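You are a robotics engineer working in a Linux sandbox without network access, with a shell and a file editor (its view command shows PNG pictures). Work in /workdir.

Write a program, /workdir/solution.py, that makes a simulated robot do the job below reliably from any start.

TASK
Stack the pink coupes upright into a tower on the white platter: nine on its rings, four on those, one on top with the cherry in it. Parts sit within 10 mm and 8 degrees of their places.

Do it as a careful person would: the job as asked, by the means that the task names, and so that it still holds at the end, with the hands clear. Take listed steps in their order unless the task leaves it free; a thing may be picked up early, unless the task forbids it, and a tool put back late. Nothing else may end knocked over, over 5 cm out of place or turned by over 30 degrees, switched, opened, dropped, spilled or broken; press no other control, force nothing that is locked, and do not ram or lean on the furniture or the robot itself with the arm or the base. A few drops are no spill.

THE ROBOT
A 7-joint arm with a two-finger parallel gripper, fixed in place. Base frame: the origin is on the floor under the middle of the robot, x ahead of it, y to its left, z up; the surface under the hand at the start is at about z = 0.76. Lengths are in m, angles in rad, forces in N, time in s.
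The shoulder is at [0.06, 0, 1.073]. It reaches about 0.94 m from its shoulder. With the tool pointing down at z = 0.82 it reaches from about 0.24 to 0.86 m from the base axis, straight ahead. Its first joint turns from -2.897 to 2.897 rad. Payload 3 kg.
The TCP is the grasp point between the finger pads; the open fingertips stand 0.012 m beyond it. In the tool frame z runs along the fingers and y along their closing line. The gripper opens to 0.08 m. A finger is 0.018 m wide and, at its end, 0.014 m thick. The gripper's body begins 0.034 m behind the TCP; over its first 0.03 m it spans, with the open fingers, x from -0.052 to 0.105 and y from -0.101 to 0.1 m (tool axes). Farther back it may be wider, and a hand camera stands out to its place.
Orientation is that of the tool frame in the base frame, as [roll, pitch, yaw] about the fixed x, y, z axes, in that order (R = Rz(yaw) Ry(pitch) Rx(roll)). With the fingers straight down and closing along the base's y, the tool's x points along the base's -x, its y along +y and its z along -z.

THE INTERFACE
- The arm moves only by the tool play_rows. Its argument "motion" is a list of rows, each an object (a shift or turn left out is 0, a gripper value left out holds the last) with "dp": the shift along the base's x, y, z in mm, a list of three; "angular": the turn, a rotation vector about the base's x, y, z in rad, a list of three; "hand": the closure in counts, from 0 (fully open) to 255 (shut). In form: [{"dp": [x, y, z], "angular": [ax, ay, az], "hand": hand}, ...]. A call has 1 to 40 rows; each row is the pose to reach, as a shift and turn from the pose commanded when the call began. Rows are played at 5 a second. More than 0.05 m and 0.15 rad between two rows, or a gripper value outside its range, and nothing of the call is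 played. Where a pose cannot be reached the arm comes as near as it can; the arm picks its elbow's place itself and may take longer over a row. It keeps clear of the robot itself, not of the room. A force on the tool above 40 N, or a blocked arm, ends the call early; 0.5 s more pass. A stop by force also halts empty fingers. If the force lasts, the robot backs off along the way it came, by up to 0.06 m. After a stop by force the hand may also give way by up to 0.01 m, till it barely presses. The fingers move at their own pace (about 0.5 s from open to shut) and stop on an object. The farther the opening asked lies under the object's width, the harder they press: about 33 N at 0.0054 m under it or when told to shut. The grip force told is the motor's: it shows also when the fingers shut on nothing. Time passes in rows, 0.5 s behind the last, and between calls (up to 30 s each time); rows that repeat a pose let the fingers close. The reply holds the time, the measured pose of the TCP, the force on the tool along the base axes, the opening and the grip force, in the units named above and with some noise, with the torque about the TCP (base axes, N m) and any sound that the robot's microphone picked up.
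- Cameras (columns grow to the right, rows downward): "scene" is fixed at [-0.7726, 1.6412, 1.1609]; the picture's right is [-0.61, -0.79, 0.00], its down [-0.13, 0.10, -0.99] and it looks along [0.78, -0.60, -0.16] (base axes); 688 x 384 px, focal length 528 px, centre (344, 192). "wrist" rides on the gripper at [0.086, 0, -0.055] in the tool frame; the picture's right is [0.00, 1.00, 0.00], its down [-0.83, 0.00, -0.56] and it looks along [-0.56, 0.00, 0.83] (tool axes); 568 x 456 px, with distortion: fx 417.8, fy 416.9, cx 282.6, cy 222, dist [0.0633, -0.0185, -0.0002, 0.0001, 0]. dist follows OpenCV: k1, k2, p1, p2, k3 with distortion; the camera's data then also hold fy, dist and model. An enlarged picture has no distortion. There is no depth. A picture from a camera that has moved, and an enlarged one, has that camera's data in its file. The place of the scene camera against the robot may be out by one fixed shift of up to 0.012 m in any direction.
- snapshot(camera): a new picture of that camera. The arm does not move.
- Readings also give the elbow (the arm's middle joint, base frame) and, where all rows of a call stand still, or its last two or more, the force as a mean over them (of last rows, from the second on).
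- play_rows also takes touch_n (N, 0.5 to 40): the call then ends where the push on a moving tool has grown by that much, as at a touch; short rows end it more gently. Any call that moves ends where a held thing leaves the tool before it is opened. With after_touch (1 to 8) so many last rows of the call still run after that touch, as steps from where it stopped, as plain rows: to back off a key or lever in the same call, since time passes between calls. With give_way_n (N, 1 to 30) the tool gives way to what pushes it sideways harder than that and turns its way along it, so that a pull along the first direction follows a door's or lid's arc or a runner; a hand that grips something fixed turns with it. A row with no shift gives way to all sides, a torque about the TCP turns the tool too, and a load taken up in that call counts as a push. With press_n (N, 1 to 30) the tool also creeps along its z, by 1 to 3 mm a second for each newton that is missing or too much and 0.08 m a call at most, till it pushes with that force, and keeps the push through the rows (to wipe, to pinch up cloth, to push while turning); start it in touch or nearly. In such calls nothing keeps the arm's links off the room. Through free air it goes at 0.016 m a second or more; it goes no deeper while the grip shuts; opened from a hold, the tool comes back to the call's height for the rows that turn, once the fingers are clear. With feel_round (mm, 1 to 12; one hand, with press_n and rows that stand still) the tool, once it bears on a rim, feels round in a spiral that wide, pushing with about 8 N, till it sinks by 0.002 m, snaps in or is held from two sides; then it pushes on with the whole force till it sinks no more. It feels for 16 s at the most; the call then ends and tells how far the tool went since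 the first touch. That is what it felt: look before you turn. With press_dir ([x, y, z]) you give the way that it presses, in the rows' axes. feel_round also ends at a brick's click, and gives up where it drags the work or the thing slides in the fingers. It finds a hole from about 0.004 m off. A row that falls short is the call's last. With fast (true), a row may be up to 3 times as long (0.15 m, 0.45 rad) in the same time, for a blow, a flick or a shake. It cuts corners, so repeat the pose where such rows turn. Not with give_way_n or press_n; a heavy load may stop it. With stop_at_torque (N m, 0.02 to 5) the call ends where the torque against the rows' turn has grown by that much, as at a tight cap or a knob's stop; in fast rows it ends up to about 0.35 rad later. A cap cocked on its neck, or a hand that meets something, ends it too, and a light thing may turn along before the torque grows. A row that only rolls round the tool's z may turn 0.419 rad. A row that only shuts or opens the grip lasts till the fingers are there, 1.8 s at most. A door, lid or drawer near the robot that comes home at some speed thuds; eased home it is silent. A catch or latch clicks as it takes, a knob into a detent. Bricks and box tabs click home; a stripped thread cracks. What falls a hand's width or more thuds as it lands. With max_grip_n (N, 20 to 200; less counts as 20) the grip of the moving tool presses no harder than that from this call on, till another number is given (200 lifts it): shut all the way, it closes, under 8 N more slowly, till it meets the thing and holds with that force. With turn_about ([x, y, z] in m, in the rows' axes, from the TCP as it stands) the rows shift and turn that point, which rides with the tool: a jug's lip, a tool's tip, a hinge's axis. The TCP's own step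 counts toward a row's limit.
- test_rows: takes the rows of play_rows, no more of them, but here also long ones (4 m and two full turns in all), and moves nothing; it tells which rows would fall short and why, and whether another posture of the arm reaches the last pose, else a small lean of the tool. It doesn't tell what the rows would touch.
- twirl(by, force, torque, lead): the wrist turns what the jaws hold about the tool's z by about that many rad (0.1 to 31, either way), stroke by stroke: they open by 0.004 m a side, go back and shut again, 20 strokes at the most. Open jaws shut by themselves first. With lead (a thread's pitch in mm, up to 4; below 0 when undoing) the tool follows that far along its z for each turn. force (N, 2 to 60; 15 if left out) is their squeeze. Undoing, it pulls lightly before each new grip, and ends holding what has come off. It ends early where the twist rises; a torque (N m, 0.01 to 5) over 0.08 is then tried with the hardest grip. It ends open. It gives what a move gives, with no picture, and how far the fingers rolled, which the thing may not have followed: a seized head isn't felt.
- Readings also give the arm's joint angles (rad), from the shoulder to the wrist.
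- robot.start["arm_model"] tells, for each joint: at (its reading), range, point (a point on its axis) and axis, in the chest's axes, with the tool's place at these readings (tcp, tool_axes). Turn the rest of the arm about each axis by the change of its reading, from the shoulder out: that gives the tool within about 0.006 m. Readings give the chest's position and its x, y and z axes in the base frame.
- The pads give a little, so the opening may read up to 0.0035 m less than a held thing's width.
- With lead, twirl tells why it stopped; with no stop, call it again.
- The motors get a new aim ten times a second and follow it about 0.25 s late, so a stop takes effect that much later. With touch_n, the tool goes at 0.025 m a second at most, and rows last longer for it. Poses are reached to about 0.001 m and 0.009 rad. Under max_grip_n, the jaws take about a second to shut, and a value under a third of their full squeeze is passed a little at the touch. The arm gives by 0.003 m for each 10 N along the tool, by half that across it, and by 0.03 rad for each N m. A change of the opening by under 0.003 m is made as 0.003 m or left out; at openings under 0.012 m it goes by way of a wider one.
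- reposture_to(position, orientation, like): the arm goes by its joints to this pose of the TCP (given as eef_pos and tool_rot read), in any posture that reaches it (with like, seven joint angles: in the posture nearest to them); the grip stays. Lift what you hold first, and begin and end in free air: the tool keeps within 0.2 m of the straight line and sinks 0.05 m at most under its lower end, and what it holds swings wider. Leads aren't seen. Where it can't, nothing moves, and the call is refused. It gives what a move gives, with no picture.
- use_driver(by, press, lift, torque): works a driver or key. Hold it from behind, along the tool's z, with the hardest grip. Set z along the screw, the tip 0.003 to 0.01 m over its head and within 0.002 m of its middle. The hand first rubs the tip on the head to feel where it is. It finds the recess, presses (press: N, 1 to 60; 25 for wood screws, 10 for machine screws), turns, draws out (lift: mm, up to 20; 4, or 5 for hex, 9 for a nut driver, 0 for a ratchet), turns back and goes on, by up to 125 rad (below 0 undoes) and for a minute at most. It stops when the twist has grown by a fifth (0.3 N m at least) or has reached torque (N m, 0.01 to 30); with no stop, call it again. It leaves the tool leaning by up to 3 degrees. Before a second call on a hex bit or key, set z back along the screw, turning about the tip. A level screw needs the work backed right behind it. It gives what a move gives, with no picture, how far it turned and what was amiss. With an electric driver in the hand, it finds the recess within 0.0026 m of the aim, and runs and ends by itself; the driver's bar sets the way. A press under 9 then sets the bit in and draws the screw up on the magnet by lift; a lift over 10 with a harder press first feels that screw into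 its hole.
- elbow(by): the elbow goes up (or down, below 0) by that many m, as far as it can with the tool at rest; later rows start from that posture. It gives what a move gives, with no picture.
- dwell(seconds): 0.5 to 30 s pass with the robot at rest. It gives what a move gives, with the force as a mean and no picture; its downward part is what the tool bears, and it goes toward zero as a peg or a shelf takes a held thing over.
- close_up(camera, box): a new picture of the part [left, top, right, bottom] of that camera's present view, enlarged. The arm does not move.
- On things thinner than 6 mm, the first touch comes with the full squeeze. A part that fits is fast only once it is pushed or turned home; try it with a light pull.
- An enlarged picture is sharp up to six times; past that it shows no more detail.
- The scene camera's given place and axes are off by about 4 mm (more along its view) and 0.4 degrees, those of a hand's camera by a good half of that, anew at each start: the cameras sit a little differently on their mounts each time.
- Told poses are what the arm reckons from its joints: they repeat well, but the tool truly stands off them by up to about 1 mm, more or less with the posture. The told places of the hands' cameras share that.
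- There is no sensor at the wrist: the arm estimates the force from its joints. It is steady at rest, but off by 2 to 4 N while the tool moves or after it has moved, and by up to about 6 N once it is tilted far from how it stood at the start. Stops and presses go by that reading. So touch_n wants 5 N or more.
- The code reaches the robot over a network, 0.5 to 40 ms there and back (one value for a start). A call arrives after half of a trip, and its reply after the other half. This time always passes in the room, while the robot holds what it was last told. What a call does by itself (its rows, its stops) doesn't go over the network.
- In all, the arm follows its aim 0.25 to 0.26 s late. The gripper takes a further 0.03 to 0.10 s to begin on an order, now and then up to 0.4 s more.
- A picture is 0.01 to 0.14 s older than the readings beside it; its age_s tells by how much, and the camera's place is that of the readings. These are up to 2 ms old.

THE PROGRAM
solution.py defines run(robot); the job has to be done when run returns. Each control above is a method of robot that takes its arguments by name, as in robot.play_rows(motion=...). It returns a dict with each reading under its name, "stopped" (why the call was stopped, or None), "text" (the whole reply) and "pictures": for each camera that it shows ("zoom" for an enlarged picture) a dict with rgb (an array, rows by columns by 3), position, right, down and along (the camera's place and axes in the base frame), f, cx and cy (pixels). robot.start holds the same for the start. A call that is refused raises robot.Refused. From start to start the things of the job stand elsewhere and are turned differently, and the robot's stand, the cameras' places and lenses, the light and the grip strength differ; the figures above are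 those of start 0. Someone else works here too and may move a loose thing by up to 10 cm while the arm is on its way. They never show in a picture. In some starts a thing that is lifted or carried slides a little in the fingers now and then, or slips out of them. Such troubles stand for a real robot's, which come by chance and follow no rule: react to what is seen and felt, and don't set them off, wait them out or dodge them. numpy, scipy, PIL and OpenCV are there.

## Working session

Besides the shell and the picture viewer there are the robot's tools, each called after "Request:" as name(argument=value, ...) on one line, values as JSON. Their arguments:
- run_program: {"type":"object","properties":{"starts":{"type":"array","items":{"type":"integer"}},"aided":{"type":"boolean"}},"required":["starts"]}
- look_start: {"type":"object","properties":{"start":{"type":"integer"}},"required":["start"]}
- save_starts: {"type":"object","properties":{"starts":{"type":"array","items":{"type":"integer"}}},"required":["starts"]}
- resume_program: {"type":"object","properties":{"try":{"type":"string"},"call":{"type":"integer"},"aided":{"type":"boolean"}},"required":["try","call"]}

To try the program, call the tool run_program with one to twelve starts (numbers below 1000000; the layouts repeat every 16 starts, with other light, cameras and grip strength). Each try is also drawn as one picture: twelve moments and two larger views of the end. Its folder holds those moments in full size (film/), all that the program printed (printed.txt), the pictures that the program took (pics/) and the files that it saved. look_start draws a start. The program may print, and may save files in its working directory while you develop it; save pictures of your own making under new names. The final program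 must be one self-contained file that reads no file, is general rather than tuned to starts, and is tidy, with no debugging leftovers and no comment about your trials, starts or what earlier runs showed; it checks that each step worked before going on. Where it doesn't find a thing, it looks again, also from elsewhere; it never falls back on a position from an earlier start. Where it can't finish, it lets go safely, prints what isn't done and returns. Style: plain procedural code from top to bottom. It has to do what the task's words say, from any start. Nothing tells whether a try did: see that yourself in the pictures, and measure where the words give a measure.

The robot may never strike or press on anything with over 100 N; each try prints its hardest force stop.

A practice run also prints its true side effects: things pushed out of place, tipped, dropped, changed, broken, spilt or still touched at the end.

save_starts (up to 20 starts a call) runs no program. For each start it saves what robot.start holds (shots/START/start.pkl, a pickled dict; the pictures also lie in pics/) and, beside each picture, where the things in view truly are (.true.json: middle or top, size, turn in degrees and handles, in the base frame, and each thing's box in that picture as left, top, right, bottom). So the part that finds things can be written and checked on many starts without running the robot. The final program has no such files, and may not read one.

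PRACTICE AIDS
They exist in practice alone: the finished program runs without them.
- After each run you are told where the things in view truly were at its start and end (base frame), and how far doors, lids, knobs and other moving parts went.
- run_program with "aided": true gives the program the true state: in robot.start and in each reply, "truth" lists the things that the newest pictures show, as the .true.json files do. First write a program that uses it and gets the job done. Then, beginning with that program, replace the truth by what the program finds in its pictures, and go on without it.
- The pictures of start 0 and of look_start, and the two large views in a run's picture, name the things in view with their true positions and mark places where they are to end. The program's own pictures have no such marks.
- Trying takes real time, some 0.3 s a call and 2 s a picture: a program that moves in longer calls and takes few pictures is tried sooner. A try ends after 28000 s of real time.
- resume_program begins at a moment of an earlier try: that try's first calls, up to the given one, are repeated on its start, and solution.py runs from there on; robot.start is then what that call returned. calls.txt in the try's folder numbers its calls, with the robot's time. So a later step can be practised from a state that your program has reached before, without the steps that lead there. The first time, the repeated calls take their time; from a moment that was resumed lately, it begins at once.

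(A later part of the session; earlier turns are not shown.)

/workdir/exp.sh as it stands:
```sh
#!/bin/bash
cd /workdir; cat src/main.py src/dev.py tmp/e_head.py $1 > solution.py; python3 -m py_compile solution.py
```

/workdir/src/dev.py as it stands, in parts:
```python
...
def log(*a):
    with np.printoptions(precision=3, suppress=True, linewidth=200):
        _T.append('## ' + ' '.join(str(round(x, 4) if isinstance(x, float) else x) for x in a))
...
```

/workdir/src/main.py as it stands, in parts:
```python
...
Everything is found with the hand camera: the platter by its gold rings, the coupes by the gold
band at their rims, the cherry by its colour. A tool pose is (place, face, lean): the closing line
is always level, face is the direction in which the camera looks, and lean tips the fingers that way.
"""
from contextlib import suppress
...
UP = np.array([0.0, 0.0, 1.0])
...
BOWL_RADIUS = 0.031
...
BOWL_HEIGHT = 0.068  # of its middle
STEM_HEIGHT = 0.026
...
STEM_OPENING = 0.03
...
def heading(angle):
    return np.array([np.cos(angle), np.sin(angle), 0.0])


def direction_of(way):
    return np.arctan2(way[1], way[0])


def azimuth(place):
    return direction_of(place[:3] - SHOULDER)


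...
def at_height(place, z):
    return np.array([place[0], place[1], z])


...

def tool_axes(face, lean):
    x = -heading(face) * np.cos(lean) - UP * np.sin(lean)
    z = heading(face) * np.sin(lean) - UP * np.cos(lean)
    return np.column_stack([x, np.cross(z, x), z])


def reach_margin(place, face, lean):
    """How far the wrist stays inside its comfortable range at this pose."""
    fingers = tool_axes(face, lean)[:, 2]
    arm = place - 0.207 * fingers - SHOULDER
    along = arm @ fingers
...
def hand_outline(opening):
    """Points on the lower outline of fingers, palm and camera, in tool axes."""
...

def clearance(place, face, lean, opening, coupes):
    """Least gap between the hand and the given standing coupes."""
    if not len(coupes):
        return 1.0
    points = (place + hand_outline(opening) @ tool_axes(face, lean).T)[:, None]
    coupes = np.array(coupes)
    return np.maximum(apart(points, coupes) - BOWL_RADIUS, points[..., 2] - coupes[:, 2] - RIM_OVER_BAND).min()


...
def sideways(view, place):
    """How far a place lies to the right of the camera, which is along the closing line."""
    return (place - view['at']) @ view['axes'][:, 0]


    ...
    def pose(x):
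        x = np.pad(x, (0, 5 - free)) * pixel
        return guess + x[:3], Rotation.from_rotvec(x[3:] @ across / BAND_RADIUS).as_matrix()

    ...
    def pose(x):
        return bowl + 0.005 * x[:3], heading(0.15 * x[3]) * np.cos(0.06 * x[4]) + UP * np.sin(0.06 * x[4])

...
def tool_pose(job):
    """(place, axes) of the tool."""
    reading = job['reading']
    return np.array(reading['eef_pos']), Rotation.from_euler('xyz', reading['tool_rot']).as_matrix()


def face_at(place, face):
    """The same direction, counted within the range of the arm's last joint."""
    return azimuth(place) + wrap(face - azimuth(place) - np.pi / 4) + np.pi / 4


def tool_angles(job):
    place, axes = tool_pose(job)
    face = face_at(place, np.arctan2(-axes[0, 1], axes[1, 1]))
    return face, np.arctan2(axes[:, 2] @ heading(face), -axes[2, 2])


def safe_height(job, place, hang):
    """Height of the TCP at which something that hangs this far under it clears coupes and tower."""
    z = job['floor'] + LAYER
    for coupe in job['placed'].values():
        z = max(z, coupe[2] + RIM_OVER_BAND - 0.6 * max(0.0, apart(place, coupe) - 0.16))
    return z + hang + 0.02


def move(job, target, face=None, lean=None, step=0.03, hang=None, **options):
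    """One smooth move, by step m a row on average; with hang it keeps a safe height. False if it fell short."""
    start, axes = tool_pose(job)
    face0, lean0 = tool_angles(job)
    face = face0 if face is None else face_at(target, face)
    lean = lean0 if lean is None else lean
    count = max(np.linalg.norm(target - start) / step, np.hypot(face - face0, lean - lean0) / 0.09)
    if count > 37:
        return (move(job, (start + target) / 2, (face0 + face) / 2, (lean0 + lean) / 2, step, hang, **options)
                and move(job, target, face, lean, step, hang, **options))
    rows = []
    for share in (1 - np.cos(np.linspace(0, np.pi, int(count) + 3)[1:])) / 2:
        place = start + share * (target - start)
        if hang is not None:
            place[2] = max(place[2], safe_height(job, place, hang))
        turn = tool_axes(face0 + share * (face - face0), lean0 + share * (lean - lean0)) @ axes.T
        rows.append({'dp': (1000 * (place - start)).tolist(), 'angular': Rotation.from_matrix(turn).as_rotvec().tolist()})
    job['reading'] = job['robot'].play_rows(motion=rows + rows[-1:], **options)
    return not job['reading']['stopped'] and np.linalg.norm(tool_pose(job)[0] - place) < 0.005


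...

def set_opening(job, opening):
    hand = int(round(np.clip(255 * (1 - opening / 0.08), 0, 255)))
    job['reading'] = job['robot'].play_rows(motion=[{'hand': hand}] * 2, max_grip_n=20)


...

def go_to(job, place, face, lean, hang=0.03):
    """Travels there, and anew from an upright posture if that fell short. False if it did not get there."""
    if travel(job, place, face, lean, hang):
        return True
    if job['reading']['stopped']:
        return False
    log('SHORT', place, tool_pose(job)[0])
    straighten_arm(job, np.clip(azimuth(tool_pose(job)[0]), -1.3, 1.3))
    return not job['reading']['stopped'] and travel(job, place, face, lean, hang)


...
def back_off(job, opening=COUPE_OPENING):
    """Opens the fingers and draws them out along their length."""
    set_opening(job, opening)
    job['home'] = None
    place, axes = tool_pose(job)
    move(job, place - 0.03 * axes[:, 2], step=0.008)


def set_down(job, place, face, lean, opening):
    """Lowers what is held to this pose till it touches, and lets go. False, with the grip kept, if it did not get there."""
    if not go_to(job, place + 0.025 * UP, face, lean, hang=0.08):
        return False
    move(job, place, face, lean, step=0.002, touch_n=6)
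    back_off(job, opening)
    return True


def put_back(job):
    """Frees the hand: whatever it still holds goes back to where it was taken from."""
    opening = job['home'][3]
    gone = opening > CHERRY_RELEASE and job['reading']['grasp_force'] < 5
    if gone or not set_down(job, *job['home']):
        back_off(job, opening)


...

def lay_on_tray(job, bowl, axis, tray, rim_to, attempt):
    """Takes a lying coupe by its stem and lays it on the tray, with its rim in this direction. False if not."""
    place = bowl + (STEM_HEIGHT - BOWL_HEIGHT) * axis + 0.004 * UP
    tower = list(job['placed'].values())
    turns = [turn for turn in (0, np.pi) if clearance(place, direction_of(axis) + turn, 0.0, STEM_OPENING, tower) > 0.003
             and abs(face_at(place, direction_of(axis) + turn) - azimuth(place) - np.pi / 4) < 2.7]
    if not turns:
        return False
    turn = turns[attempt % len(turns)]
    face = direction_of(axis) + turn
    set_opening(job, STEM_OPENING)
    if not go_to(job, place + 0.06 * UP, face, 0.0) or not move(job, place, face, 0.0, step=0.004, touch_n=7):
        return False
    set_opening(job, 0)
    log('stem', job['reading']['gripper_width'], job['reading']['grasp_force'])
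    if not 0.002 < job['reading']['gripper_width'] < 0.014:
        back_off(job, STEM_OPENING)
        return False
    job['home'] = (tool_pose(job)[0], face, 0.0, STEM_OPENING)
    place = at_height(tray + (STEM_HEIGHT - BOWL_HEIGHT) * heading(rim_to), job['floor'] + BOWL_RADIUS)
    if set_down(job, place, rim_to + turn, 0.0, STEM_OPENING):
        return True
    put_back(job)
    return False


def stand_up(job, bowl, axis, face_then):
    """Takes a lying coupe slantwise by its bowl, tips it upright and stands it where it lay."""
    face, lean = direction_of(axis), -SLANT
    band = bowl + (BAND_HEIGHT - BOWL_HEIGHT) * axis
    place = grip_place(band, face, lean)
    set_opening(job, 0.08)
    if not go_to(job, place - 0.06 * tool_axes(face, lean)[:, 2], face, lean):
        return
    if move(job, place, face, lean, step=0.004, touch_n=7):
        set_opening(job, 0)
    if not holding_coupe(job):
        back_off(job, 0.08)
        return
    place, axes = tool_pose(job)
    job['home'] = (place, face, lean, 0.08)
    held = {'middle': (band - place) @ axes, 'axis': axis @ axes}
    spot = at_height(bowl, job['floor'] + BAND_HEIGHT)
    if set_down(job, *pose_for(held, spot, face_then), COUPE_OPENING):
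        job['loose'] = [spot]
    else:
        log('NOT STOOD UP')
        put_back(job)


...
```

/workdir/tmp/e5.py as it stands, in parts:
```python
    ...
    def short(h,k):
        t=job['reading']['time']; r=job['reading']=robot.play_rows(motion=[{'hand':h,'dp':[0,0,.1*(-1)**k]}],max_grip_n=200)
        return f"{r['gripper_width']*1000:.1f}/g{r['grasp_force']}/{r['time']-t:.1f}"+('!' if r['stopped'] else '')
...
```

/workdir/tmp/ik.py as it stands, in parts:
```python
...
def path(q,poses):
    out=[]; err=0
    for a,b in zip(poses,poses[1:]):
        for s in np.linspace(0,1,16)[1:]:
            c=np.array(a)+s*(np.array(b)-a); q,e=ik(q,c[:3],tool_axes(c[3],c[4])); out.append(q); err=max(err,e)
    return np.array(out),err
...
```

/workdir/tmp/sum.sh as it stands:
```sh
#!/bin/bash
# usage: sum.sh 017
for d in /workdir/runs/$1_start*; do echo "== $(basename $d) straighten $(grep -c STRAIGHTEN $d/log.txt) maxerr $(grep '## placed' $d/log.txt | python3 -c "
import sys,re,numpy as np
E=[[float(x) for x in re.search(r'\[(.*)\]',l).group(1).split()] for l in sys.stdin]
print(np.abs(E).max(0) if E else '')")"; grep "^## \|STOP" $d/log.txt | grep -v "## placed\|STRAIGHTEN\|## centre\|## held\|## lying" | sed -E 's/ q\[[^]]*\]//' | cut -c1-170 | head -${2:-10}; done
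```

Request:
run_program(starts=[20,33,35,38,45], aided=true)

```text
start 20: the program ran to its end; ended at 829 s after 486 calls; force stops 0; side effects: none; picture: runs/022_start20/film.png
truly, at the start (base frame, m): white platter middle [0.559, -0.304, 0.767], turned -135.0 degrees; pink coupe glass middle [0.764, 0.142, 0.807], turned -138.0 degrees; pink coupe glass middle [0.698, 0.083, 0.807], turned -138.0 degrees; pink coupe glass middle [0.633, 0.024, 0.807], turned -138.0 degrees; pink coupe glass middle [0.567, -0.034, 0.807], turned -138.0 degrees; pink coupe glass middle [0.819, 0.062, 0.807], turned 169.0 degrees; pink coupe glass middle [0.696, -0.047, 0.807], turned -138.0 degrees; pink coupe glass middle [0.631, -0.106, 0.807], turned -138.0 degrees; pink coupe glass middle [0.234, -0.384, 0.807], turned -135.0 degrees; pink coupe glass middle [0.172, -0.446, 0.807], turned -135.0 degrees; pink coupe glass middle [0.11, -0.508, 0.807], turned -135.0 degrees; pink coupe glass middle [0.342, -0.366, 0.807], turned 158.0 degrees; pink coupe glass middle [0.302, -0.452, 0.807], turned -135.0 degrees; pink coupe glass middle [0.24, -0.514, 0.807], turned -135.0 degrees; pink coupe glass middle [0.177, -0.576, 0.807], turned -135.0 degrees; cocktail cherry middle [0.296, -0.322, 0.776], turned -135.0 degrees
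truly, at the end (base frame, m): white platter middle [0.559, -0.304, 0.767], turned -135.0 degrees; pink coupe glass middle [0.559, -0.257, 0.892], turned -149.0 degrees; pink coupe glass middle [0.561, -0.35, 0.892], turned -145.0 degrees; pink coupe glass middle [0.512, -0.35, 0.807], turned -140.0 degrees; pink coupe glass middle [0.605, -0.256, 0.807], turned -134.0 degrees; pink coupe glass middle [0.559, -0.305, 0.976], turned 45.0 degrees; pink coupe glass middle [0.605, -0.304, 0.892], turned -135.0 degrees; pink coupe glass middle [0.512, -0.256, 0.807], turned -127.0 degrees; pink coupe glass middle [0.653, -0.303, 0.807], turned -54.0 degrees; pink coupe glass middle [0.513, -0.304, 0.892], turned -34.0 degrees; pink coupe glass middle [0.56, -0.397, 0.807], turned -50.0 degrees; pink coupe glass middle [0.605, -0.35, 0.807], turned -149.0 degrees; pink coupe glass middle [0.56, -0.305, 0.807], turned -58.0 degrees; pink coupe glass middle [0.559, -0.21, 0.807], turned -54.0 degrees; pink coupe glass middle [0.465, -0.305, 0.807], turned -56.0 degrees; cocktail cherry middle [0.558, -0.305, 1.0], turned -113.0 degrees
A coupe slipped out of the fingers.
A coupe slipped out of the fingers.
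The tower stands, with the cherry in the top coupe.

start 33: the program ran to its end; ended at 685 s after 413 calls; force stops 0; side effects: none; picture: runs/022_start33/film.png
truly, at the start (base frame, m): white platter middle [0.562, 0.124, 0.767], turned -91.0 degrees; pink coupe glass middle [0.391, 0.589, 0.807], turned -93.0 degrees; pink coupe glass middle [0.386, 0.501, 0.807], turned -93.0 degrees; pink coupe glass middle [0.381, 0.414, 0.807], turned -93.0 degrees; pink coupe glass middle [0.377, 0.326, 0.807], turned -93.0 degrees; pink coupe glass middle [0.496, 0.535, 0.807], turned 140.0 degrees; pink coupe glass middle [0.474, 0.443, 0.807], turned -17.0 degrees; pink coupe glass middle [0.472, 0.321, 0.807], turned -93.0 degrees; pink coupe glass middle [0.387, -0.156, 0.807], turned -90.0 degrees; pink coupe glass middle [0.387, -0.244, 0.807], turned -90.0 degrees; pink coupe glass middle [0.387, -0.332, 0.807], turned -90.0 degrees; pink coupe glass middle [0.483, -0.068, 0.807], turned -90.0 degrees; pink coupe glass middle [0.483, -0.156, 0.807], turned -90.0 degrees; pink coupe glass middle [0.483, -0.244, 0.807], turned -90.0 degrees; pink coupe glass middle [0.483, -0.332, 0.807], turned -90.0 degrees; cocktail cherry middle [0.376, -0.046, 0.775], turned 18.0 degrees
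truly, at the end (base frame, m): white platter middle [0.562, 0.124, 0.767], turned -91.0 degrees; pink coupe glass middle [0.596, 0.093, 0.892], turned -109.0 degrees; pink coupe glass middle [0.596, 0.157, 0.892], turned -106.0 degrees; pink coupe glass middle [0.497, 0.126, 0.807], turned -101.0 degrees; pink coupe glass middle [0.563, 0.124, 0.807], turned -94.0 degrees; pink coupe glass middle [0.531, 0.158, 0.892], turned 134.0 degrees; pink coupe glass middle [0.529, 0.091, 0.892], turned 2.0 degrees; pink coupe glass middle [0.561, 0.058, 0.807], turned -87.0 degrees; pink coupe glass middle [0.628, 0.19, 0.807], turned -10.0 degrees; pink coupe glass middle [0.628, 0.057, 0.807], turned -17.0 degrees; pink coupe glass middle [0.561, 0.124, 0.976], turned -21.0 degrees; pink coupe glass middle [0.627, 0.124, 0.807], turned -11.0 degrees; pink coupe glass middle [0.563, 0.191, 0.807], turned -15.0 degrees; pink coupe glass middle [0.497, 0.192, 0.807], turned -10.0 degrees; pink coupe glass middle [0.495, 0.061, 0.807], turned -7.0 degrees; cocktail cherry middle [0.561, 0.124, 1.0], turned 115.0 degrees
A coupe slipped out of the fingers.
A coupe slipped out of the fingers.
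The tower stands, with the cherry in the top coupe.

start 35: the program ran to its end; ended at 1218 s after 734 calls; force stops 0; side effects: none; picture: runs/022_start35/film.png
truly, at the start (base frame, m): white platter middle [0.51, 0.561, 0.767], turned -41.0 degrees; pink coupe glass middle [0.07, 0.768, 0.807], turned -45.0 degrees; pink coupe glass middle [0.132, 0.706, 0.807], turned -45.0 degrees; pink coupe glass middle [0.195, 0.644, 0.807], turned -45.0 degrees; pink coupe glass middle [0.257, 0.582, 0.807], turned -45.0 degrees; pink coupe glass middle [0.147, 0.833, 0.807], turned -65.0 degrees; pink coupe glass middle [0.262, 0.712, 0.807], turned -45.0 degrees; pink coupe glass middle [0.325, 0.65, 0.807], turned -45.0 degrees; pink coupe glass middle [0.599, 0.236, 0.807], turned -44.0 degrees; pink coupe glass middle [0.662, 0.175, 0.807], turned -44.0 degrees; pink coupe glass middle [0.726, 0.114, 0.807], turned -44.0 degrees; pink coupe glass middle [0.581, 0.358, 0.807], turned -6.0 degrees; pink coupe glass middle [0.665, 0.305, 0.807], turned -44.0 degrees; pink coupe glass middle [0.729, 0.245, 0.807], turned -44.0 degrees; pink coupe glass middle [0.792, 0.184, 0.807], turned -44.0 degrees; cocktail cherry middle [0.535, 0.297, 0.776], turned -44.0 degrees
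truly, at the end (base frame, m): white platter middle [0.51, 0.561, 0.767], turned -41.0 degrees; pink coupe glass middle [0.462, 0.559, 0.892], turned -40.0 degrees; pink coupe glass middle [0.467, 0.514, 0.807], turned -35.0 degrees; pink coupe glass middle [0.603, 0.567, 0.807], turned -35.0 degrees; pink coupe glass middle [0.513, 0.515, 0.892], turned 18.0 degrees; pink coupe glass middle [0.201, 0.79, 0.794], turned 46.0 degrees; pink coupe glass middle [0.507, 0.609, 0.892], turned -25.0 degrees; pink coupe glass middle [0.56, 0.518, 0.807], turned -34.0 degrees; pink coupe glass middle [0.504, 0.655, 0.807], turned 41.0 degrees; pink coupe glass middle [0.554, 0.611, 0.807], turned 39.0 degrees; pink coupe glass middle [0.511, 0.561, 0.807], turned 41.0 degrees; pink coupe glass middle [0.461, 0.605, 0.807], turned 53.0 degrees; pink coupe glass middle [0.418, 0.556, 0.807], turned 38.0 degrees; pink coupe glass middle [0.516, 0.469, 0.807], turned 40.0 degrees; pink coupe glass middle [0.557, 0.565, 0.892], turned 36.0 degrees; cocktail cherry middle [0.535, 0.297, 0.776], turned -44.0 degrees
A coupe slipped out of the fingers.
A coupe slipped out of the fingers.
Not done: a fallen coupe could not be stood up. 13 of 14 coupes are stacked, and the cherry is not in the top one.

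start 38: the program ran to its end; ended at 695 s after 419 calls; force stops 0; side effects: none; picture: runs/022_start38/film.png
truly, at the start (base frame, m): white platter middle [0.339, 0.453, 0.767], turned -45.0 degrees; pink coupe glass middle [-0.108, 0.658, 0.807], turned -48.0 degrees; pink coupe glass middle [-0.066, 0.582, 0.807], turned -153.0 degrees; pink coupe glass middle [0.01, 0.528, 0.807], turned -48.0 degrees; pink coupe glass middle [0.07, 0.463, 0.807], turned -48.0 degrees; pink coupe glass middle [-0.041, 0.703, 0.807], turned 48.0 degrees; pink coupe glass middle [0.066, 0.6, 0.807], turned 91.0 degrees; pink coupe glass middle [0.141, 0.528, 0.807], turned -48.0 degrees; pink coupe glass middle [0.423, 0.13, 0.807], turned -47.0 degrees; pink coupe glass middle [0.483, 0.066, 0.807], turned -47.0 degrees; pink coupe glass middle [0.543, 0.002, 0.807], turned -47.0 degrees; pink coupe glass middle [0.432, 0.26, 0.807], turned -47.0 degrees; pink coupe glass middle [0.493, 0.196, 0.807], turned -47.0 degrees; pink coupe glass middle [0.553, 0.132, 0.807], turned -47.0 degrees; pink coupe glass middle [0.613, 0.068, 0.807], turned -47.0 degrees; cocktail cherry middle [0.344, 0.2, 0.775], turned -53.0 degrees
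truly, at the end (base frame, m): white platter middle [0.339, 0.453, 0.767], turned -45.0 degrees; pink coupe glass middle [0.293, 0.453, 0.892], turned -37.0 degrees; pink coupe glass middle [0.339, 0.5, 0.892], turned -165.0 degrees; pink coupe glass middle [0.386, 0.406, 0.807], turned -53.0 degrees; pink coupe glass middle [0.385, 0.497, 0.807], turned -46.0 degrees; pink coupe glass middle [0.339, 0.407, 0.892], turned 41.0 degrees; pink coupe glass middle [0.386, 0.453, 0.892], turned 92.0 degrees; pink coupe glass middle [0.293, 0.406, 0.807], turned -39.0 degrees; pink coupe glass middle [0.34, 0.547, 0.807], turned 34.0 degrees; pink coupe glass middle [0.434, 0.453, 0.807], turned -25.0 degrees; pink coupe glass middle [0.246, 0.454, 0.807], turned 43.0 degrees; pink coupe glass middle [0.34, 0.451, 0.807], turned 8.0 degrees; pink coupe glass middle [0.292, 0.5, 0.807], turned 34.0 degrees; pink coupe glass middle [0.34, 0.453, 0.976], turned 88.0 degrees; pink coupe glass middle [0.339, 0.36, 0.807], turned 37.0 degrees; cocktail cherry middle [0.341, 0.455, 1.0], turned 47.0 degrees
A coupe slipped out of the fingers.
A coupe slipped out of the fingers.
The tower stands, with the cherry in the top coupe.

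start 45: the program ran to its end; ended at 846 s after 485 calls; force stops 0; side effects: none; picture: runs/022_start45/film.png
truly, at the start (base frame, m): white platter middle [0.303, 0.563, 0.767], turned -47.0 degrees; pink coupe glass middle [-0.104, 0.809, 0.807], turned -45.0 degrees; pink coupe glass middle [-0.041, 0.747, 0.807], turned -45.0 degrees; pink coupe glass middle [0.021, 0.685, 0.807], turned -45.0 degrees; pink coupe glass middle [0.084, 0.623, 0.807], turned -45.0 degrees; pink coupe glass middle [0.008, 0.838, 0.807], turned -178.0 degrees; pink coupe glass middle [0.089, 0.754, 0.807], turned -45.0 degrees; pink coupe glass middle [0.151, 0.692, 0.807], turned -45.0 degrees; pink coupe glass middle [0.412, 0.274, 0.807], turned -65.0 degrees; pink coupe glass middle [0.475, 0.197, 0.807], turned -45.0 degrees; pink coupe glass middle [0.537, 0.135, 0.807], turned -45.0 degrees; pink coupe glass middle [0.416, 0.389, 0.807], turned -45.0 degrees; pink coupe glass middle [0.479, 0.327, 0.807], turned -45.0 degrees; pink coupe glass middle [0.542, 0.266, 0.807], turned -45.0 degrees; pink coupe glass middle [0.605, 0.204, 0.807], turned -45.0 degrees; cocktail cherry middle [0.37, 0.333, 0.775], turned 10.0 degrees
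truly, at the end (base frame, m): white platter middle [0.303, 0.563, 0.767], turned -47.0 degrees; pink coupe glass middle [0.257, 0.566, 0.892], turned -58.0 degrees; pink coupe glass middle [0.305, 0.611, 0.892], turned -54.0 degrees; pink coupe glass middle [0.254, 0.519, 0.807], turned -50.0 degrees; pink coupe glass middle [0.348, 0.515, 0.807], turned -46.0 degrees; pink coupe glass middle [0.304, 0.563, 0.976], turned 55.0 degrees; pink coupe glass middle [0.349, 0.563, 0.892], turned -45.0 degrees; pink coupe glass middle [0.299, 0.47, 0.807], turned -40.0 degrees; pink coupe glass middle [0.307, 0.658, 0.807], turned -16.0 degrees; pink coupe glass middle [0.351, 0.61, 0.807], turned 33.0 degrees; pink coupe glass middle [0.258, 0.613, 0.807], turned 27.0 degrees; pink coupe glass middle [0.397, 0.56, 0.807], turned -35.0 degrees; pink coupe glass middle [0.303, 0.564, 0.807], turned 35.0 degrees; pink coupe glass middle [0.21, 0.568, 0.807], turned 35.0 degrees; pink coupe glass middle [0.301, 0.517, 0.892], turned -22.0 degrees; cocktail cherry middle [0.304, 0.562, 1.0], turned 45.0 degrees
A coupe slipped out of the fingers.
A coupe slipped out of the fingers.
The tower stands, with the cherry in the top coupe.
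```

```bash
cd /workdir; tmp/sum.sh 022 14; grep -n "lay_on_tray\|## stem\|stand_up" runs/022_start35/log.txt | sed -E 's/ q\[([^]]*)\]/ q[\1]/' | cut -c1-260 | head -50
```

```text
== 022_start20 straighten 0 maxerr [1.681 1.597 1.609]
## TEST DROP
## LOST
## TEST DROP
## LOST
## ASKEW [ 0.107 -0.094  0.99 ]
## stem 0.007 29.0
## cherry face 0.0 0.02
## in coupe 0.45629027 1.1096209
== 022_start33 straighten 0 maxerr [1.818 2.037 0.435]
## TEST DROP
## LOST
## TEST DROP
## LOST
## ASKEW [0.002 0.157 0.988]
## cherry face -75.0 0.0126
## in coupe 0.57259995 0.8605327
== 022_start35 straighten 0 maxerr [1.04  2.498 0.414]
## TEST DROP
## LOST
## TEST DROP
## LOST
## ASKEW [-0.128  0.11   0.986]
## SHORT [0.188 0.801 0.858] [0.19  0.795 0.903]
## SHORT [0.188 0.801 0.857] [0.187 0.797 0.878]
## SHORT [0.188 0.801 0.858] [0.19  0.796 0.904]
## SHORT [0.188 0.802 0.857] [0.191 0.797 0.904]
## SHORT [0.188 0.801 0.858] [0.192 0.795 0.907]
## SHORT [0.188 0.801 0.858] [0.191 0.795 0.905]
## SHORT [0.188 0.801 0.857] [0.188 0.798 0.899]
## SHORT [0.188 0.801 0.858] [0.191 0.795 0.906]
== 022_start38 straighten 2 maxerr [1.089 2.026 0.633]
## TEST DROP
## LOST
## TEST DROP
## LOST
## ASKEW [-0.109 -0.1    0.989]
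## cherry face -75.0 0.0178
## in coupe 0.5568684 0.77090967
== 022_start45 straighten 0 maxerr [0.875 1.931 0.439]
## TEST DROP
## LOST
## TEST DROP
## LOST
## stem 0.0071 22.6
## cherry face -15.0 0.0197
## in coupe 0.5613788 0.74235994
442:397 set_opening<lay_on_tray<right_coupe t655.1 p[0.26, 0.7311, 1.013] F[0.9, -1.1, -2.1] w0.0296 g0.0 q[1.13, 0.78, 0.28, 1.07, -0.2, 1.31, -0.78]  
443:398 travel<go_to<lay_on_tray t657.2 p[0.1904, 0.7955, 0.903] F[-0.3, 0.5, -0.6] w0.0296 g0.0 q[1.37, 1.2, 0.1, 0.59, -0.1, 1.35, -1.03]  
446:400 travel<go_to<lay_on_tray t659.5 p[0.189, 0.795, 0.9176] F[0.9, -0.6, -1.8] w0.0296 g0.0 q[1.39, 1.24, 0.08, 0.48, -0.08, 1.43, -1.04]  
487:440 set_opening<lay_on_tray<right_coupe t726.6 p[0.259, 0.7322, 1.0128] F[1.6, -1.4, -1.1] w0.0296 g0.1 q[1.12, 0.78, 0.3, 1.08, -0.22, 1.31, -0.78]  
488:441 travel<go_to<lay_on_tray t729.9 p[0.1868, 0.7981, 0.8996] F[2.9, -0.9, -0.7] w0.0296 g0.0 q[1.25, 1.33, 0.65, 0.45, -0.64, 1.44, -0.95]  
489:442 travel<go_to<lay_on_tray t731.1 p[0.1866, 0.7971, 0.8783] F[0.8, -0.8, -2.0] w0.0296 g0.1 q[1.26, 1.36, 0.62, 0.43, -0.61, 1.43, -0.96]  
492:444 travel<go_to<lay_on_tray t733.6 p[0.1865, 0.7962, 0.9154] F[0.8, -0.4, -0.9] w0.0296 g0.1 q[1.39, 1.26, 0.1, 0.44, -0.09, 1.44, -1.04]  
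531:482 set_opening<lay_on_tray<right_coupe t795.7 p[0.2607, 0.7329, 1.0128] F[-0.1, 0.2, -1.5] w0.0296 g0.0 q[1.14, 0.79, 0.27, 1.06, -0.2, 1.32, -0.78]  
532:483 travel<go_to<lay_on_tray t797.8 p[0.1904, 0.7958, 0.9036] F[1.5, 0.1, -1.4] w0.0296 g0.0 q[1.34, 1.28, 0.26, 0.46, -0.25, 1.42, -1.0]  
535:485 travel<go_to<lay_on_tray t800.0 p[0.1894, 0.7954, 0.9164] F[1.4, 0.3, -0.8] w0.0296 g0.0 q[1.38, 1.22, 0.1, 0.52, -0.09, 1.4, -1.04]  
576:525 set_opening<lay_on_tray<right_coupe t867.1 p[0.2593, 0.7315, 1.0127] F[1.4, 0.3, -0.7] w0.0296 g0.1 q[1.13, 0.78, 0.29, 1.08, -0.21, 1.31, -0.78]  
577:526 travel<go_to<lay_on_tray t869.2 p[0.191, 0.7966, 0.9041] F[0.3, 0.8, 0.8] w0.0296 g0.1 q[1.32, 1.24, 0.29, 0.53, -0.28, 1.39, -0.99]  
580:528 travel<go_to<lay_on_tray t871.6 p[0.1896, 0.7943, 0.9248] F[0.5, -0.9, -2.2] w0.0296 g0.1 q[1.39, 1.31, 0.1, 0.33, -0.09, 1.5, -1.03]  
621:568 set_opening<lay_on_tray<right_coupe t938.5 p[0.259, 0.73, 1.0136] F[-0.6, -0.3, -0.6] w0.0296 g0.0 q[1.14, 0.77, 0.26, 1.09, -0.19, 1.3, -0.78]  
622:569 travel<go_to<lay_on_tray t940.6 p[0.1922, 0.7947, 0.9073] F[3.4, -1.2, -1.9] w0.0296 g0.0 q[1.34, 1.28, 0.24, 0.44, -0.24, 1.44, -1.01]  
625:571 travel<go_to<lay_on_tray t942.6 p[0.1895, 0.7949, 0.9177] F[0.7, -1.6, -0.5] w0.0296 g0.1 q[1.38, 1.27, 0.1, 0.42, -0.1, 1.45, -1.04]  
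664:609 set_opening<lay_on_tray<right_coupe t1004.4 p[0.2593, 0.7331, 1.0124] F[-0.8, -1.0, -0.9] w0.0296 g0.1 q[1.16, 0.79, 0.25, 1.06, -0.18, 1.31, -0.79]  
665:610 travel<go_to<lay_on_tray t1006.3 p[0.1908, 0.7951, 0.905] F[0.6, 0.5, -1.2] w0.0296 g0.1 q[1.36, 1.31, 0.23, 0.38, -0.22, 1.45, -1.01]  
669:613 straighten_arm<go_to<lay_on_tray t1014.2 p[0.162, 0.3677, 1.1636] F[1.1, 0.0, -0.6] w0.0296 g0.1 q[0.89, -0.6, 0.32, 2.37, 0.19, 1.35, -0.18]  
670:614 travel<go_to<lay_on_tray t1019.1 p[0.1874, 0.7967, 0.9005] F[1.0, 0.2, -0.4] w0.0296 g0.1 q[1.32, 1.3, 0.37, 0.44, -0.36, 1.43, -0.98]  
671:615 travel<go_to<lay_on_tray t1020.2 p[0.1872, 0.7972, 0.8708] F[0.5, 1.0, -1.3] w0.0296 g0.0 q[1.32, 1.34, 0.36, 0.43, -0.36, 1.39, -0.98]  
710:653 set_opening<lay_on_tray<right_coupe t1083.2 p[0.2609, 0.7336, 1.013] F[-1.3, -0.1, -1.5] w0.0296 g0.0 q[1.14, 0.8, 0.28, 1.04, -0.21, 1.33, -0.78]  
711:654 travel<go_to<lay_on_tray t1086.9 p[0.1877, 0.7981, 0.8994] F[0.0, 0.4, -1.0] w0.0296 g0.1 q[1.48, 1.27, -0.26, 0.48, 0.25, 1.4, -1.09]  
712:655 travel<go_to<lay_on_tray t1087.6 p[0.1877, 0.798, 0.8995] F[0.1, 0.3, -1.0] w0.0296 g0.1 q[1.48, 1.27, -0.26, 0.48, 0.25, 1.4, -1.09]  
715:657 travel<go_to<lay_on_tray t1089.6 p[0.187, 0.7968, 0.9118] F[0.9, 0.9, 0.1] w0.0296 g0.0 q[1.44, 1.24, -0.11, 0.49, 0.11, 1.41, -1.08]  
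754:695 set_opening<lay_on_tray<right_coupe t1151.4 p[0.2603, 0.7333, 1.0124] F[0.2, -1.6, -0.9] w0.0296 g0.1 q[1.13, 0.79, 0.29, 1.06, -0.22, 1.31, -0.78]  
755:696 travel<go_to<lay_on_tray t1153.5 p[0.1912, 0.7954, 0.9065] F[2.2, 0.4, -0.5] w0.0296 g0.1 q[1.34, 1.31, 0.29, 0.39, -0.27, 1.45, -1.0]  
759:699 straighten_arm<go_to<lay_on_tray t1162.2 p[0.1622, 0.3683, 1.1629] F[0.5, -0.5, -0.9] w0.0296 g0.1 q[0.89, -0.59, 0.33, 2.37, 0.19, 1.35, -0.18]  
760:700 travel<go_to<lay_on_tray t1167.3 p[0.1868, 0.7958, 0.9006] F[0.8, 0.1, -1.5] w0.0296 g0.1 q[1.33, 1.3, 0.33, 0.42, -0.32, 1.44, -1.0]  
```

View /workdir/runs/022_start35/film.png

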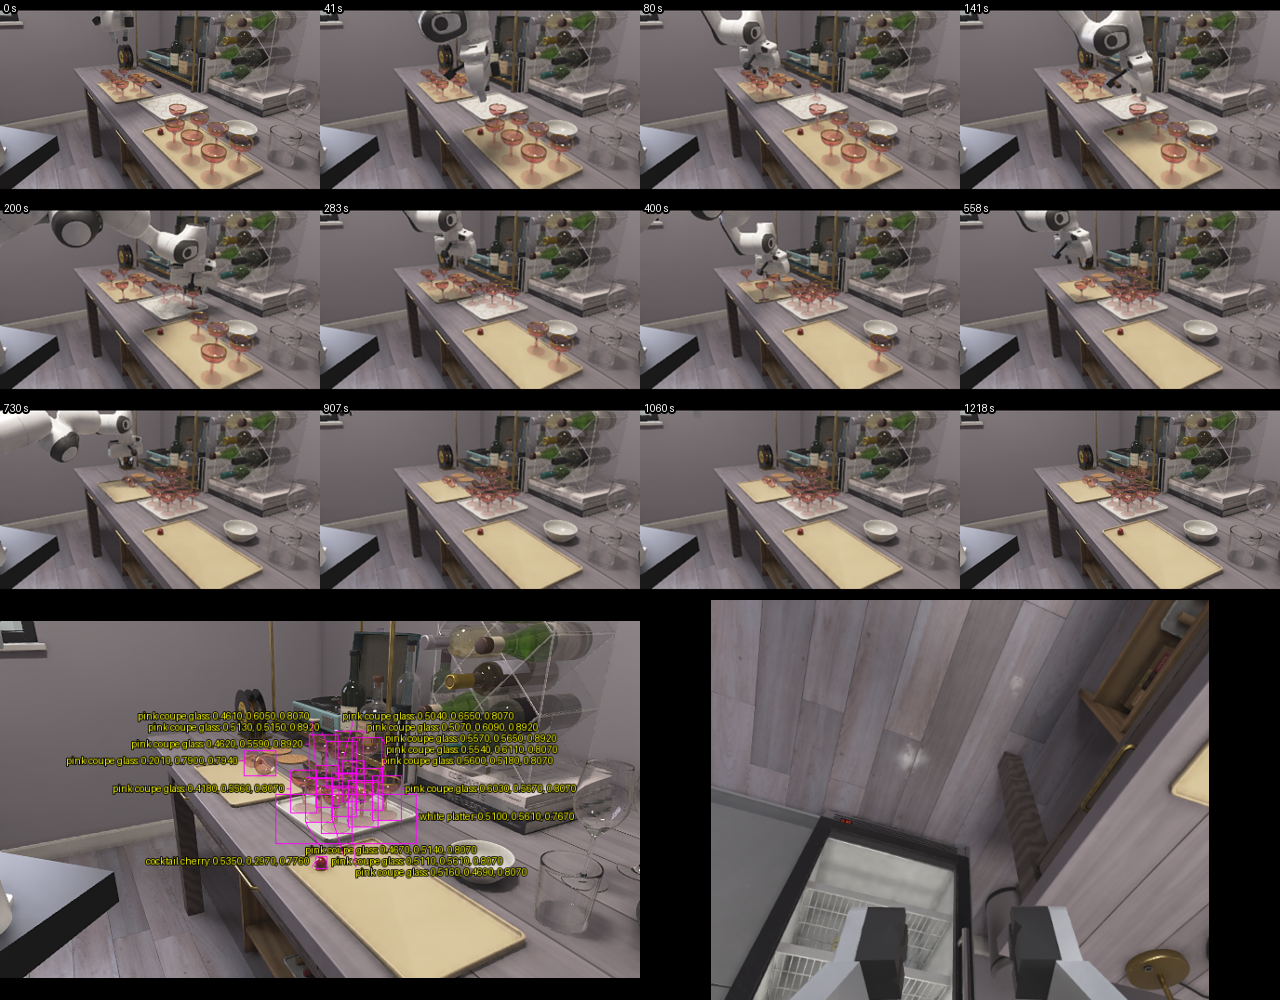

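```bash
cd /workdir && cp src/main.py src/main_v3.py && python3 - <<'EOF'
import re
s = open('src/main.py').read()
def rep(a, b, n=1):
    global s
    assert s.count(a) == n, (a, s.count(a))
    s = s.replace(a, b)

rep('''band at their rims, the cherry by its colour. A tool pose is (place, face, lean): the closing line
is always level, face is the direction in which the camera looks, and lean tips the fingers that way.
''', '''band at their rims, the cherry by its colour. A tool pose is (place, face, lean, roll): face is the
direction in which the camera looks, lean tips the fingers that way, and roll tips them sideways.
''')
rep('''def tool_axes(face, lean):
    x = -heading(face) * np.cos(lean) - UP * np.sin(lean)
    z = heading(face) * np.sin(lean) - UP * np.cos(lean)
    return np.column_stack([x, np.cross(z, x), z])


def reach_margin(place, face, lean):
    """How far the wrist stays inside its comfortable range at this pose."""
    fingers = tool_axes(face, lean)[:, 2]
''', '''def tool_axes(face, lean, roll=0.0):
    x = -heading(face) * np.cos(lean) - UP * np.sin(lean)
    z = (heading(face) * np.sin(lean) - UP * np.cos(lean)) * np.cos(roll) + heading(face + np.pi / 2) * np.sin(roll)
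    return np.column_stack([x, np.cross(z, x), z])


def reach_margin(place, face, lean, roll=0.0):
    """How far the wrist stays inside its comfortable range at this pose."""
    fingers = tool_axes(face, lean, roll)[:, 2]
''')
rep('''def clearance(place, face, lean, opening, coupes):''', '''def clearance(place, face, lean, opening, coupes, roll=0.0):''')
rep('''hand_outline(opening) @ tool_axes(face, lean).T)[:, None]''', '''hand_outline(opening) @ tool_axes(face, lean, roll).T)[:, None]''')
rep('''def tool_angles(job):
    place, axes = tool_pose(job)
    face = face_at(place, np.arctan2(-axes[0, 1], axes[1, 1]))
    return face, np.arctan2(axes[:, 2] @ heading(face), -axes[2, 2])
''', '''def tool_angles(job):
    """(face, lean, roll) of the tool."""
    place, axes = tool_pose(job)
    return np.array([face_at(place, direction_of(-axes[:, 0])), -np.arcsin(axes[2, 0]), np.arctan2(axes[2, 1], -axes[2, 2])])
''')
a = s.index('def move(job'); b = s.index('def set_opening')
s = s[:a] + '''def move(job, target, face=None, lean=0.0, roll=0.0, step=0.03, hang=None, **options):
    """One smooth move, by step m a row on average. False if it fell short.

    Without face the tool keeps its angles; with hang it keeps a safe height.
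    """
    start, axes = tool_pose(job)
    first = tool_angles(job)
    last = first if face is None else np.array([face_at(target, face), lean, roll])
    count = max(np.linalg.norm(target - start) / step, np.linalg.norm(last - first) / 0.09)
    if count > 37:
        return (move(job, (start + target) / 2, *(first + last) / 2, step, hang, **options)
                and move(job, target, *last, step, hang, **options))
    rows = []
    for share in (1 - np.cos(np.linspace(0, np.pi, int(count) + 3)[1:])) / 2:
        place = start + share * (target - start)
        if hang is not None:
            place[2] = max(place[2], safe_height(job, place, hang))
        turn = tool_axes(*first + share * (last - first)) @ axes.T
        rows.append({'dp': (1000 * (place - start)).tolist(), 'angular': Rotation.from_matrix(turn).as_rotvec().tolist()})
    job['reading'] = job['robot'].play_rows(motion=rows + rows[-1:], **options)
    return not job['reading']['stopped'] and np.linalg.norm(tool_pose(job)[0] - place) < 0.005


def travel(job, target, face, lean, roll=0.0, hang=0.03):
    """Up, across at a safe height, and down to the target. False if it fell short."""
    start, _ = tool_pose(job)
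    clear = safe_height(job, start, hang)
    if start[2] < clear - 0.002 and not move(job, at_height(start, clear), step=0.015):
        return False
    above = at_height(target, max(target[2], safe_height(job, target, hang)))
    if not move(job, above, face, lean, roll, step=0.025, hang=hang):
        return False
    return above[2] - target[2] < 0.002 or move(job, target, face, lean, roll, step=0.015)


''' + s[b:]
rep('''def go_to(job, place, face, lean, hang=0.03):''', '''def go_to(job, place, face, lean, roll=0.0, hang=0.03):''')
rep('''travel(job, place, face, lean, hang)''', '''travel(job, place, face, lean, roll, hang)''', 2)
rep('''def set_down(job, place, face, lean, opening):''', '''def set_down(job, place, face, lean, opening, roll=0.0):''')
rep('''    if not go_to(job, place + 0.025 * UP, face, lean, hang=0.08):
        return False
    move(job, place, face, lean, step=0.002, touch_n=6)
''', '''    if not go_to(job, place + 0.025 * UP, face, lean, roll, hang=0.08):
        return False
    move(job, place, face, lean, roll, step=0.002, touch_n=6)
''')
a = s.index('def lay_on_tray'); b = s.index('def stand_up')
s = s[:a] + '''def plan_stem_grip(job, place, axis, attempt):
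    """(face, lean, roll) of the grip on this stem that is most nearly upright, within reach and clear of the tower, or None."""
    plans = []
    for turn, to_rim, roll in product((0, np.pi), np.radians([0, -10, 10, 20]), np.radians([0, -12, 12, -24, 24])):
        face, lean = direction_of(axis) + turn, to_rim * np.cos(turn)
        if (clearance(place, face, lean, STEM_OPENING, list(job['placed'].values()), roll) > 0.003
                and abs(face_at(place, face) - azimuth(place) - np.pi / 4) < 2.7):
            fault = max(0, -reach_margin(place, face, lean, roll)) + 0.01 * np.hypot(2 * lean, roll)
            plans.append((fault + 0.003 * np.cos(turn + np.pi * (attempt + 1)), face, lean, roll))
    return min(plans)[1:] if plans else None


def lay_on_tray(job, bowl, axis, tray, rim_to, attempt):
    """Takes a lying coupe by its stem and lays it on the tray, with its rim in this direction. False if not."""
    stem = bowl + (STEM_HEIGHT - BOWL_HEIGHT) * axis
    angles = plan_stem_grip(job, stem, axis, attempt)
    if angles is None:
        return False
    face, lean, roll = angles
    fingers = tool_axes(*angles)[:, 2]
    set_opening(job, STEM_OPENING)
    if not go_to(job, stem - 0.064 * fingers, *angles) or not move(job, stem - 0.004 * fingers, *angles, step=0.004, touch_n=7):
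        return False
    set_opening(job, 0)
    log('stem', job['reading']['gripper_width'], job['reading']['grasp_force'], np.degrees(angles))
    if not 0.002 < job['reading']['gripper_width'] < 0.014:
        back_off(job, STEM_OPENING)
        return False
    job['home'] = (tool_pose(job)[0], face, lean, STEM_OPENING, roll)
    place = at_height(tray + (STEM_HEIGHT - BOWL_HEIGHT) * heading(rim_to), job['floor'] + BOWL_RADIUS)
    if set_down(job, place, face - direction_of(axis) + rim_to, lean, STEM_OPENING):
        return True
    put_back(job)
    return False


''' + s[b:]
open('src/main.py', 'w').write(s)
EOF
grep -n "move(job\|travel(job\|go_to(job" src/main.py | cut -c1-190; sed -n '/^def add_cherry/,$p' src/main.py
python3 - <<'EOF'
import sys, types, numpy as np
sys.path.insert(0, '/workdir/src')
import main as m, main_v3 as o
from scipy.spatial.transform import Rotation
rs = np.random.RandomState(0)
for _ in range(5):
    a = rs.uniform(-.7, .7, 3)
    R = m.tool_axes(*a)
    job = {'reading': {'eef_pos': [.5, 0, .9], 'tool_rot': Rotation.from_matrix(R).as_euler('xyz')}}
    print(a.round(3), m.tool_angles(job).round(3), np.abs(m.tool_axes(a[0], a[1]) - o.tool_axes(a[0], a[1])).max(), np.linalg.det(R))
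stem = np.array([.188, .801, .793]); 
for t in range(0, 360, 30):
    ax = m.heading(np.radians(t))
    for att in (0, 1):
        g = m.plan_stem_grip({'placed': {}}, stem, ax, att)
        print(t, att, np.degrees(g).round(), round(m.reach_margin(stem, *g), 3), end=' | ')
    print()
EOF
```

```text
424:def move(job, target, face=None, lean=0.0, roll=0.0, step=0.03, hang=None, **options):
434:        return (move(job, (start + target) / 2, *(first + last) / 2, step, hang, **options)
435:                and move(job, target, *last, step, hang, **options))
447:def travel(job, target, face, lean, roll=0.0, hang=0.03):
451:    if start[2] < clear - 0.002 and not move(job, at_height(start, clear), step=0.015):
454:    if not move(job, above, face, lean, roll, step=0.025, hang=hang):
456:    return above[2] - target[2] < 0.002 or move(job, target, face, lean, roll, step=0.015)
475:    travel(job, lookout(direction), direction, 0.0, hang=0.08)
483:def go_to(job, place, face, lean, roll=0.0, hang=0.03):
485:    if travel(job, place, face, lean, roll, hang):
491:    return not job['reading']['stopped'] and travel(job, place, face, lean, roll, hang)
495:    if not go_to(job, place, face, lean):
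503:    go_to(job, lookout(direction, radius), direction, 0.0)
633:    move(job, place - 0.03 * axes[:, 2], step=0.008)
638:    if not go_to(job, place + 0.025 * UP, face, lean, roll, hang=0.08):
640:    move(job, place, face, lean, roll, step=0.002, touch_n=6)
664:    if move(job, grip_place(found, face, lean), face, lean, step=0.004, touch_n=7):
712:    if not go_to(job, at_height(place, high) - 0.03 * heading(face), face, lean, hang=0.08):
718:    if not (move(job, at_height(place, high), face, lean) and move(job, place + 0.032 * UP, face, lean, step=0.006, touch_n=7)):
724:    if not move(job, place + 0.008 * UP, face, lean, step=0.003, touch_n=7):
726:    move(job, place, face, lean, step=0.001, touch_n=6)
814:        go_to(job, bowl + 0.22 * UP - 0.07 * heading(face), face, 0.0)
845:    if not go_to(job, stem - 0.064 * fingers, *angles) or not move(job, stem - 0.004 * fingers, *angles, step=0.004, touch_n=7):
866:    if not go_to(job, place - 0.06 * tool_axes(face, lean)[:, 2], face, lean):
868:    if move(job, place, face, lean, step=0.004, touch_n=7):
970:        move(job, place + along * axes[:, 0] + across * axes[:, 1])
994:    if not (move(job, place + 0.05 * UP, face, 0.0, step=0.01) and move(job, place + 0.017 * UP, face, 0.0, step=0.004, touch_n=7)):
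999:    move(job, at_height(above, place[2]), step=0.0013, touch_n=8)
1001:    if move(job, above, step=0.003) and holding_cherry(job):
1003:    move(job, job['home'][0] + 0.004 * UP, step=0.003, touch_n=6)
1029:        if travel(job, release + 0.02 * UP, azimuth(top), 0.0, hang=0.02):
1030:            move(job, release, step=0.003, touch_n=6)
1057:        travel(job, lookout(direction), direction, 0.0)
def add_cherry(job):
    top = job['placed'][len(job['spots']) - 1]
    # The fingers cannot open inside the bowl, so their tips stay just over the rim.
    release = top + (RIM_OVER_BAND + FINGERTIP + 0.002) * UP
    for attempt in range(8):
        straighten_arm(job, azimuth(top))
        if not take_cherry(job, *find_cherry(job), attempt):
            log('CHERRY NOT TAKEN')
            continue
        if travel(job, release + 0.02 * UP, azimuth(top), 0.0, hang=0.02):
            move(job, release, step=0.003, touch_n=6)
            back_off(job, CHERRY_RELEASE)
        elif holding_cherry(job):
            put_back(job)
        job['home'] = None
        if cherry_in_coupe(job, top):
            return
        log('CHERRY LOST')
    raise RuntimeError('the cherry could not be brought into the top coupe')


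# ---------------------------------------------------------------- the job

def run(robot):
    job = {'robot': robot, 'reading': robot.start, 'mount': np.zeros(6), 'floor': FLOOR,
           'loose': [], 'placed': {}, 'tried': [], 'vacated': [], 'home': None, 'midline': []}
    try:
        find_platter(job)
        build_tower(job)
        add_cherry(job)
        print('The tower stands, with the cherry in the top coupe.')
    except (RuntimeError, robot.Refused) as trouble:
        print(f'Not done: {trouble}. {len(job["placed"])} of 14 coupes are stacked, and the cherry is not in the top one.')
    with suppress(robot.Refused):
        if job['home'] is not None:
            put_back(job)
        direction = azimuth(tool_pose(job)[0])
        travel(job, lookout(direction), direction, 0.0)
[0.068 0.301 0.144] [0.068 0.301 0.144] 0.0 1.0
[ 0.063 -0.107  0.204] [ 0.063 -0.107  0.204] 0.0 1.0
[-0.087  0.548  0.649] [-0.087  0.548  0.649] 0.0 0.9999999999999999
[-0.163  0.408  0.04 ] [-0.163  0.408  0.04 ] 0.0 1.0
[ 0.095  0.596 -0.601] [ 0.095  0.596 -0.601] 0.0 1.0
0 0 [ 0.  0. 12.] 0.003 | 0 1 [180.  -0. -12.] 0.003 | 
30 0 [30. 10. 12.] 0.013 | 30 1 [210. -10. -12.] 0.013 | 
60 0 [60. 10. 12.] 0.007 | 60 1 [240. -10. -12.] 0.007 | 
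90 0 [ 90.  10. -12.] 0.001 | 90 1 [270. -10.  12.] 0.001 | 
120 0 [120.  10. -12.] 0.012 | 120 1 [120.  10. -12.] 0.012 | 
150 0 [150.   0. -12.] 0.001 | 150 1 [150.   0. -12.] 0.001 | 
180 0 [180.   0. -12.] 0.003 | 180 1 [360.  -0.  12.] 0.003 | 
210 0 [-150.  -10.  -12.] 0.013 | 210 1 [30. 10. 12.] 0.013 | 
240 0 [-120.  -10.  -12.] 0.007 | 240 1 [60. 10. 12.] 0.007 | 
270 0 [-90. -10.  12.] 0.001 | 270 1 [ 90.  10. -12.] 0.001 | 
300 0 [120.  10. -12.] 0.012 | 300 1 [120.  10. -12.] 0.012 | 
330 0 [150.  -0. -12.] 0.001 | 330 1 [150.  -0. -12.] 0.001 | 
```

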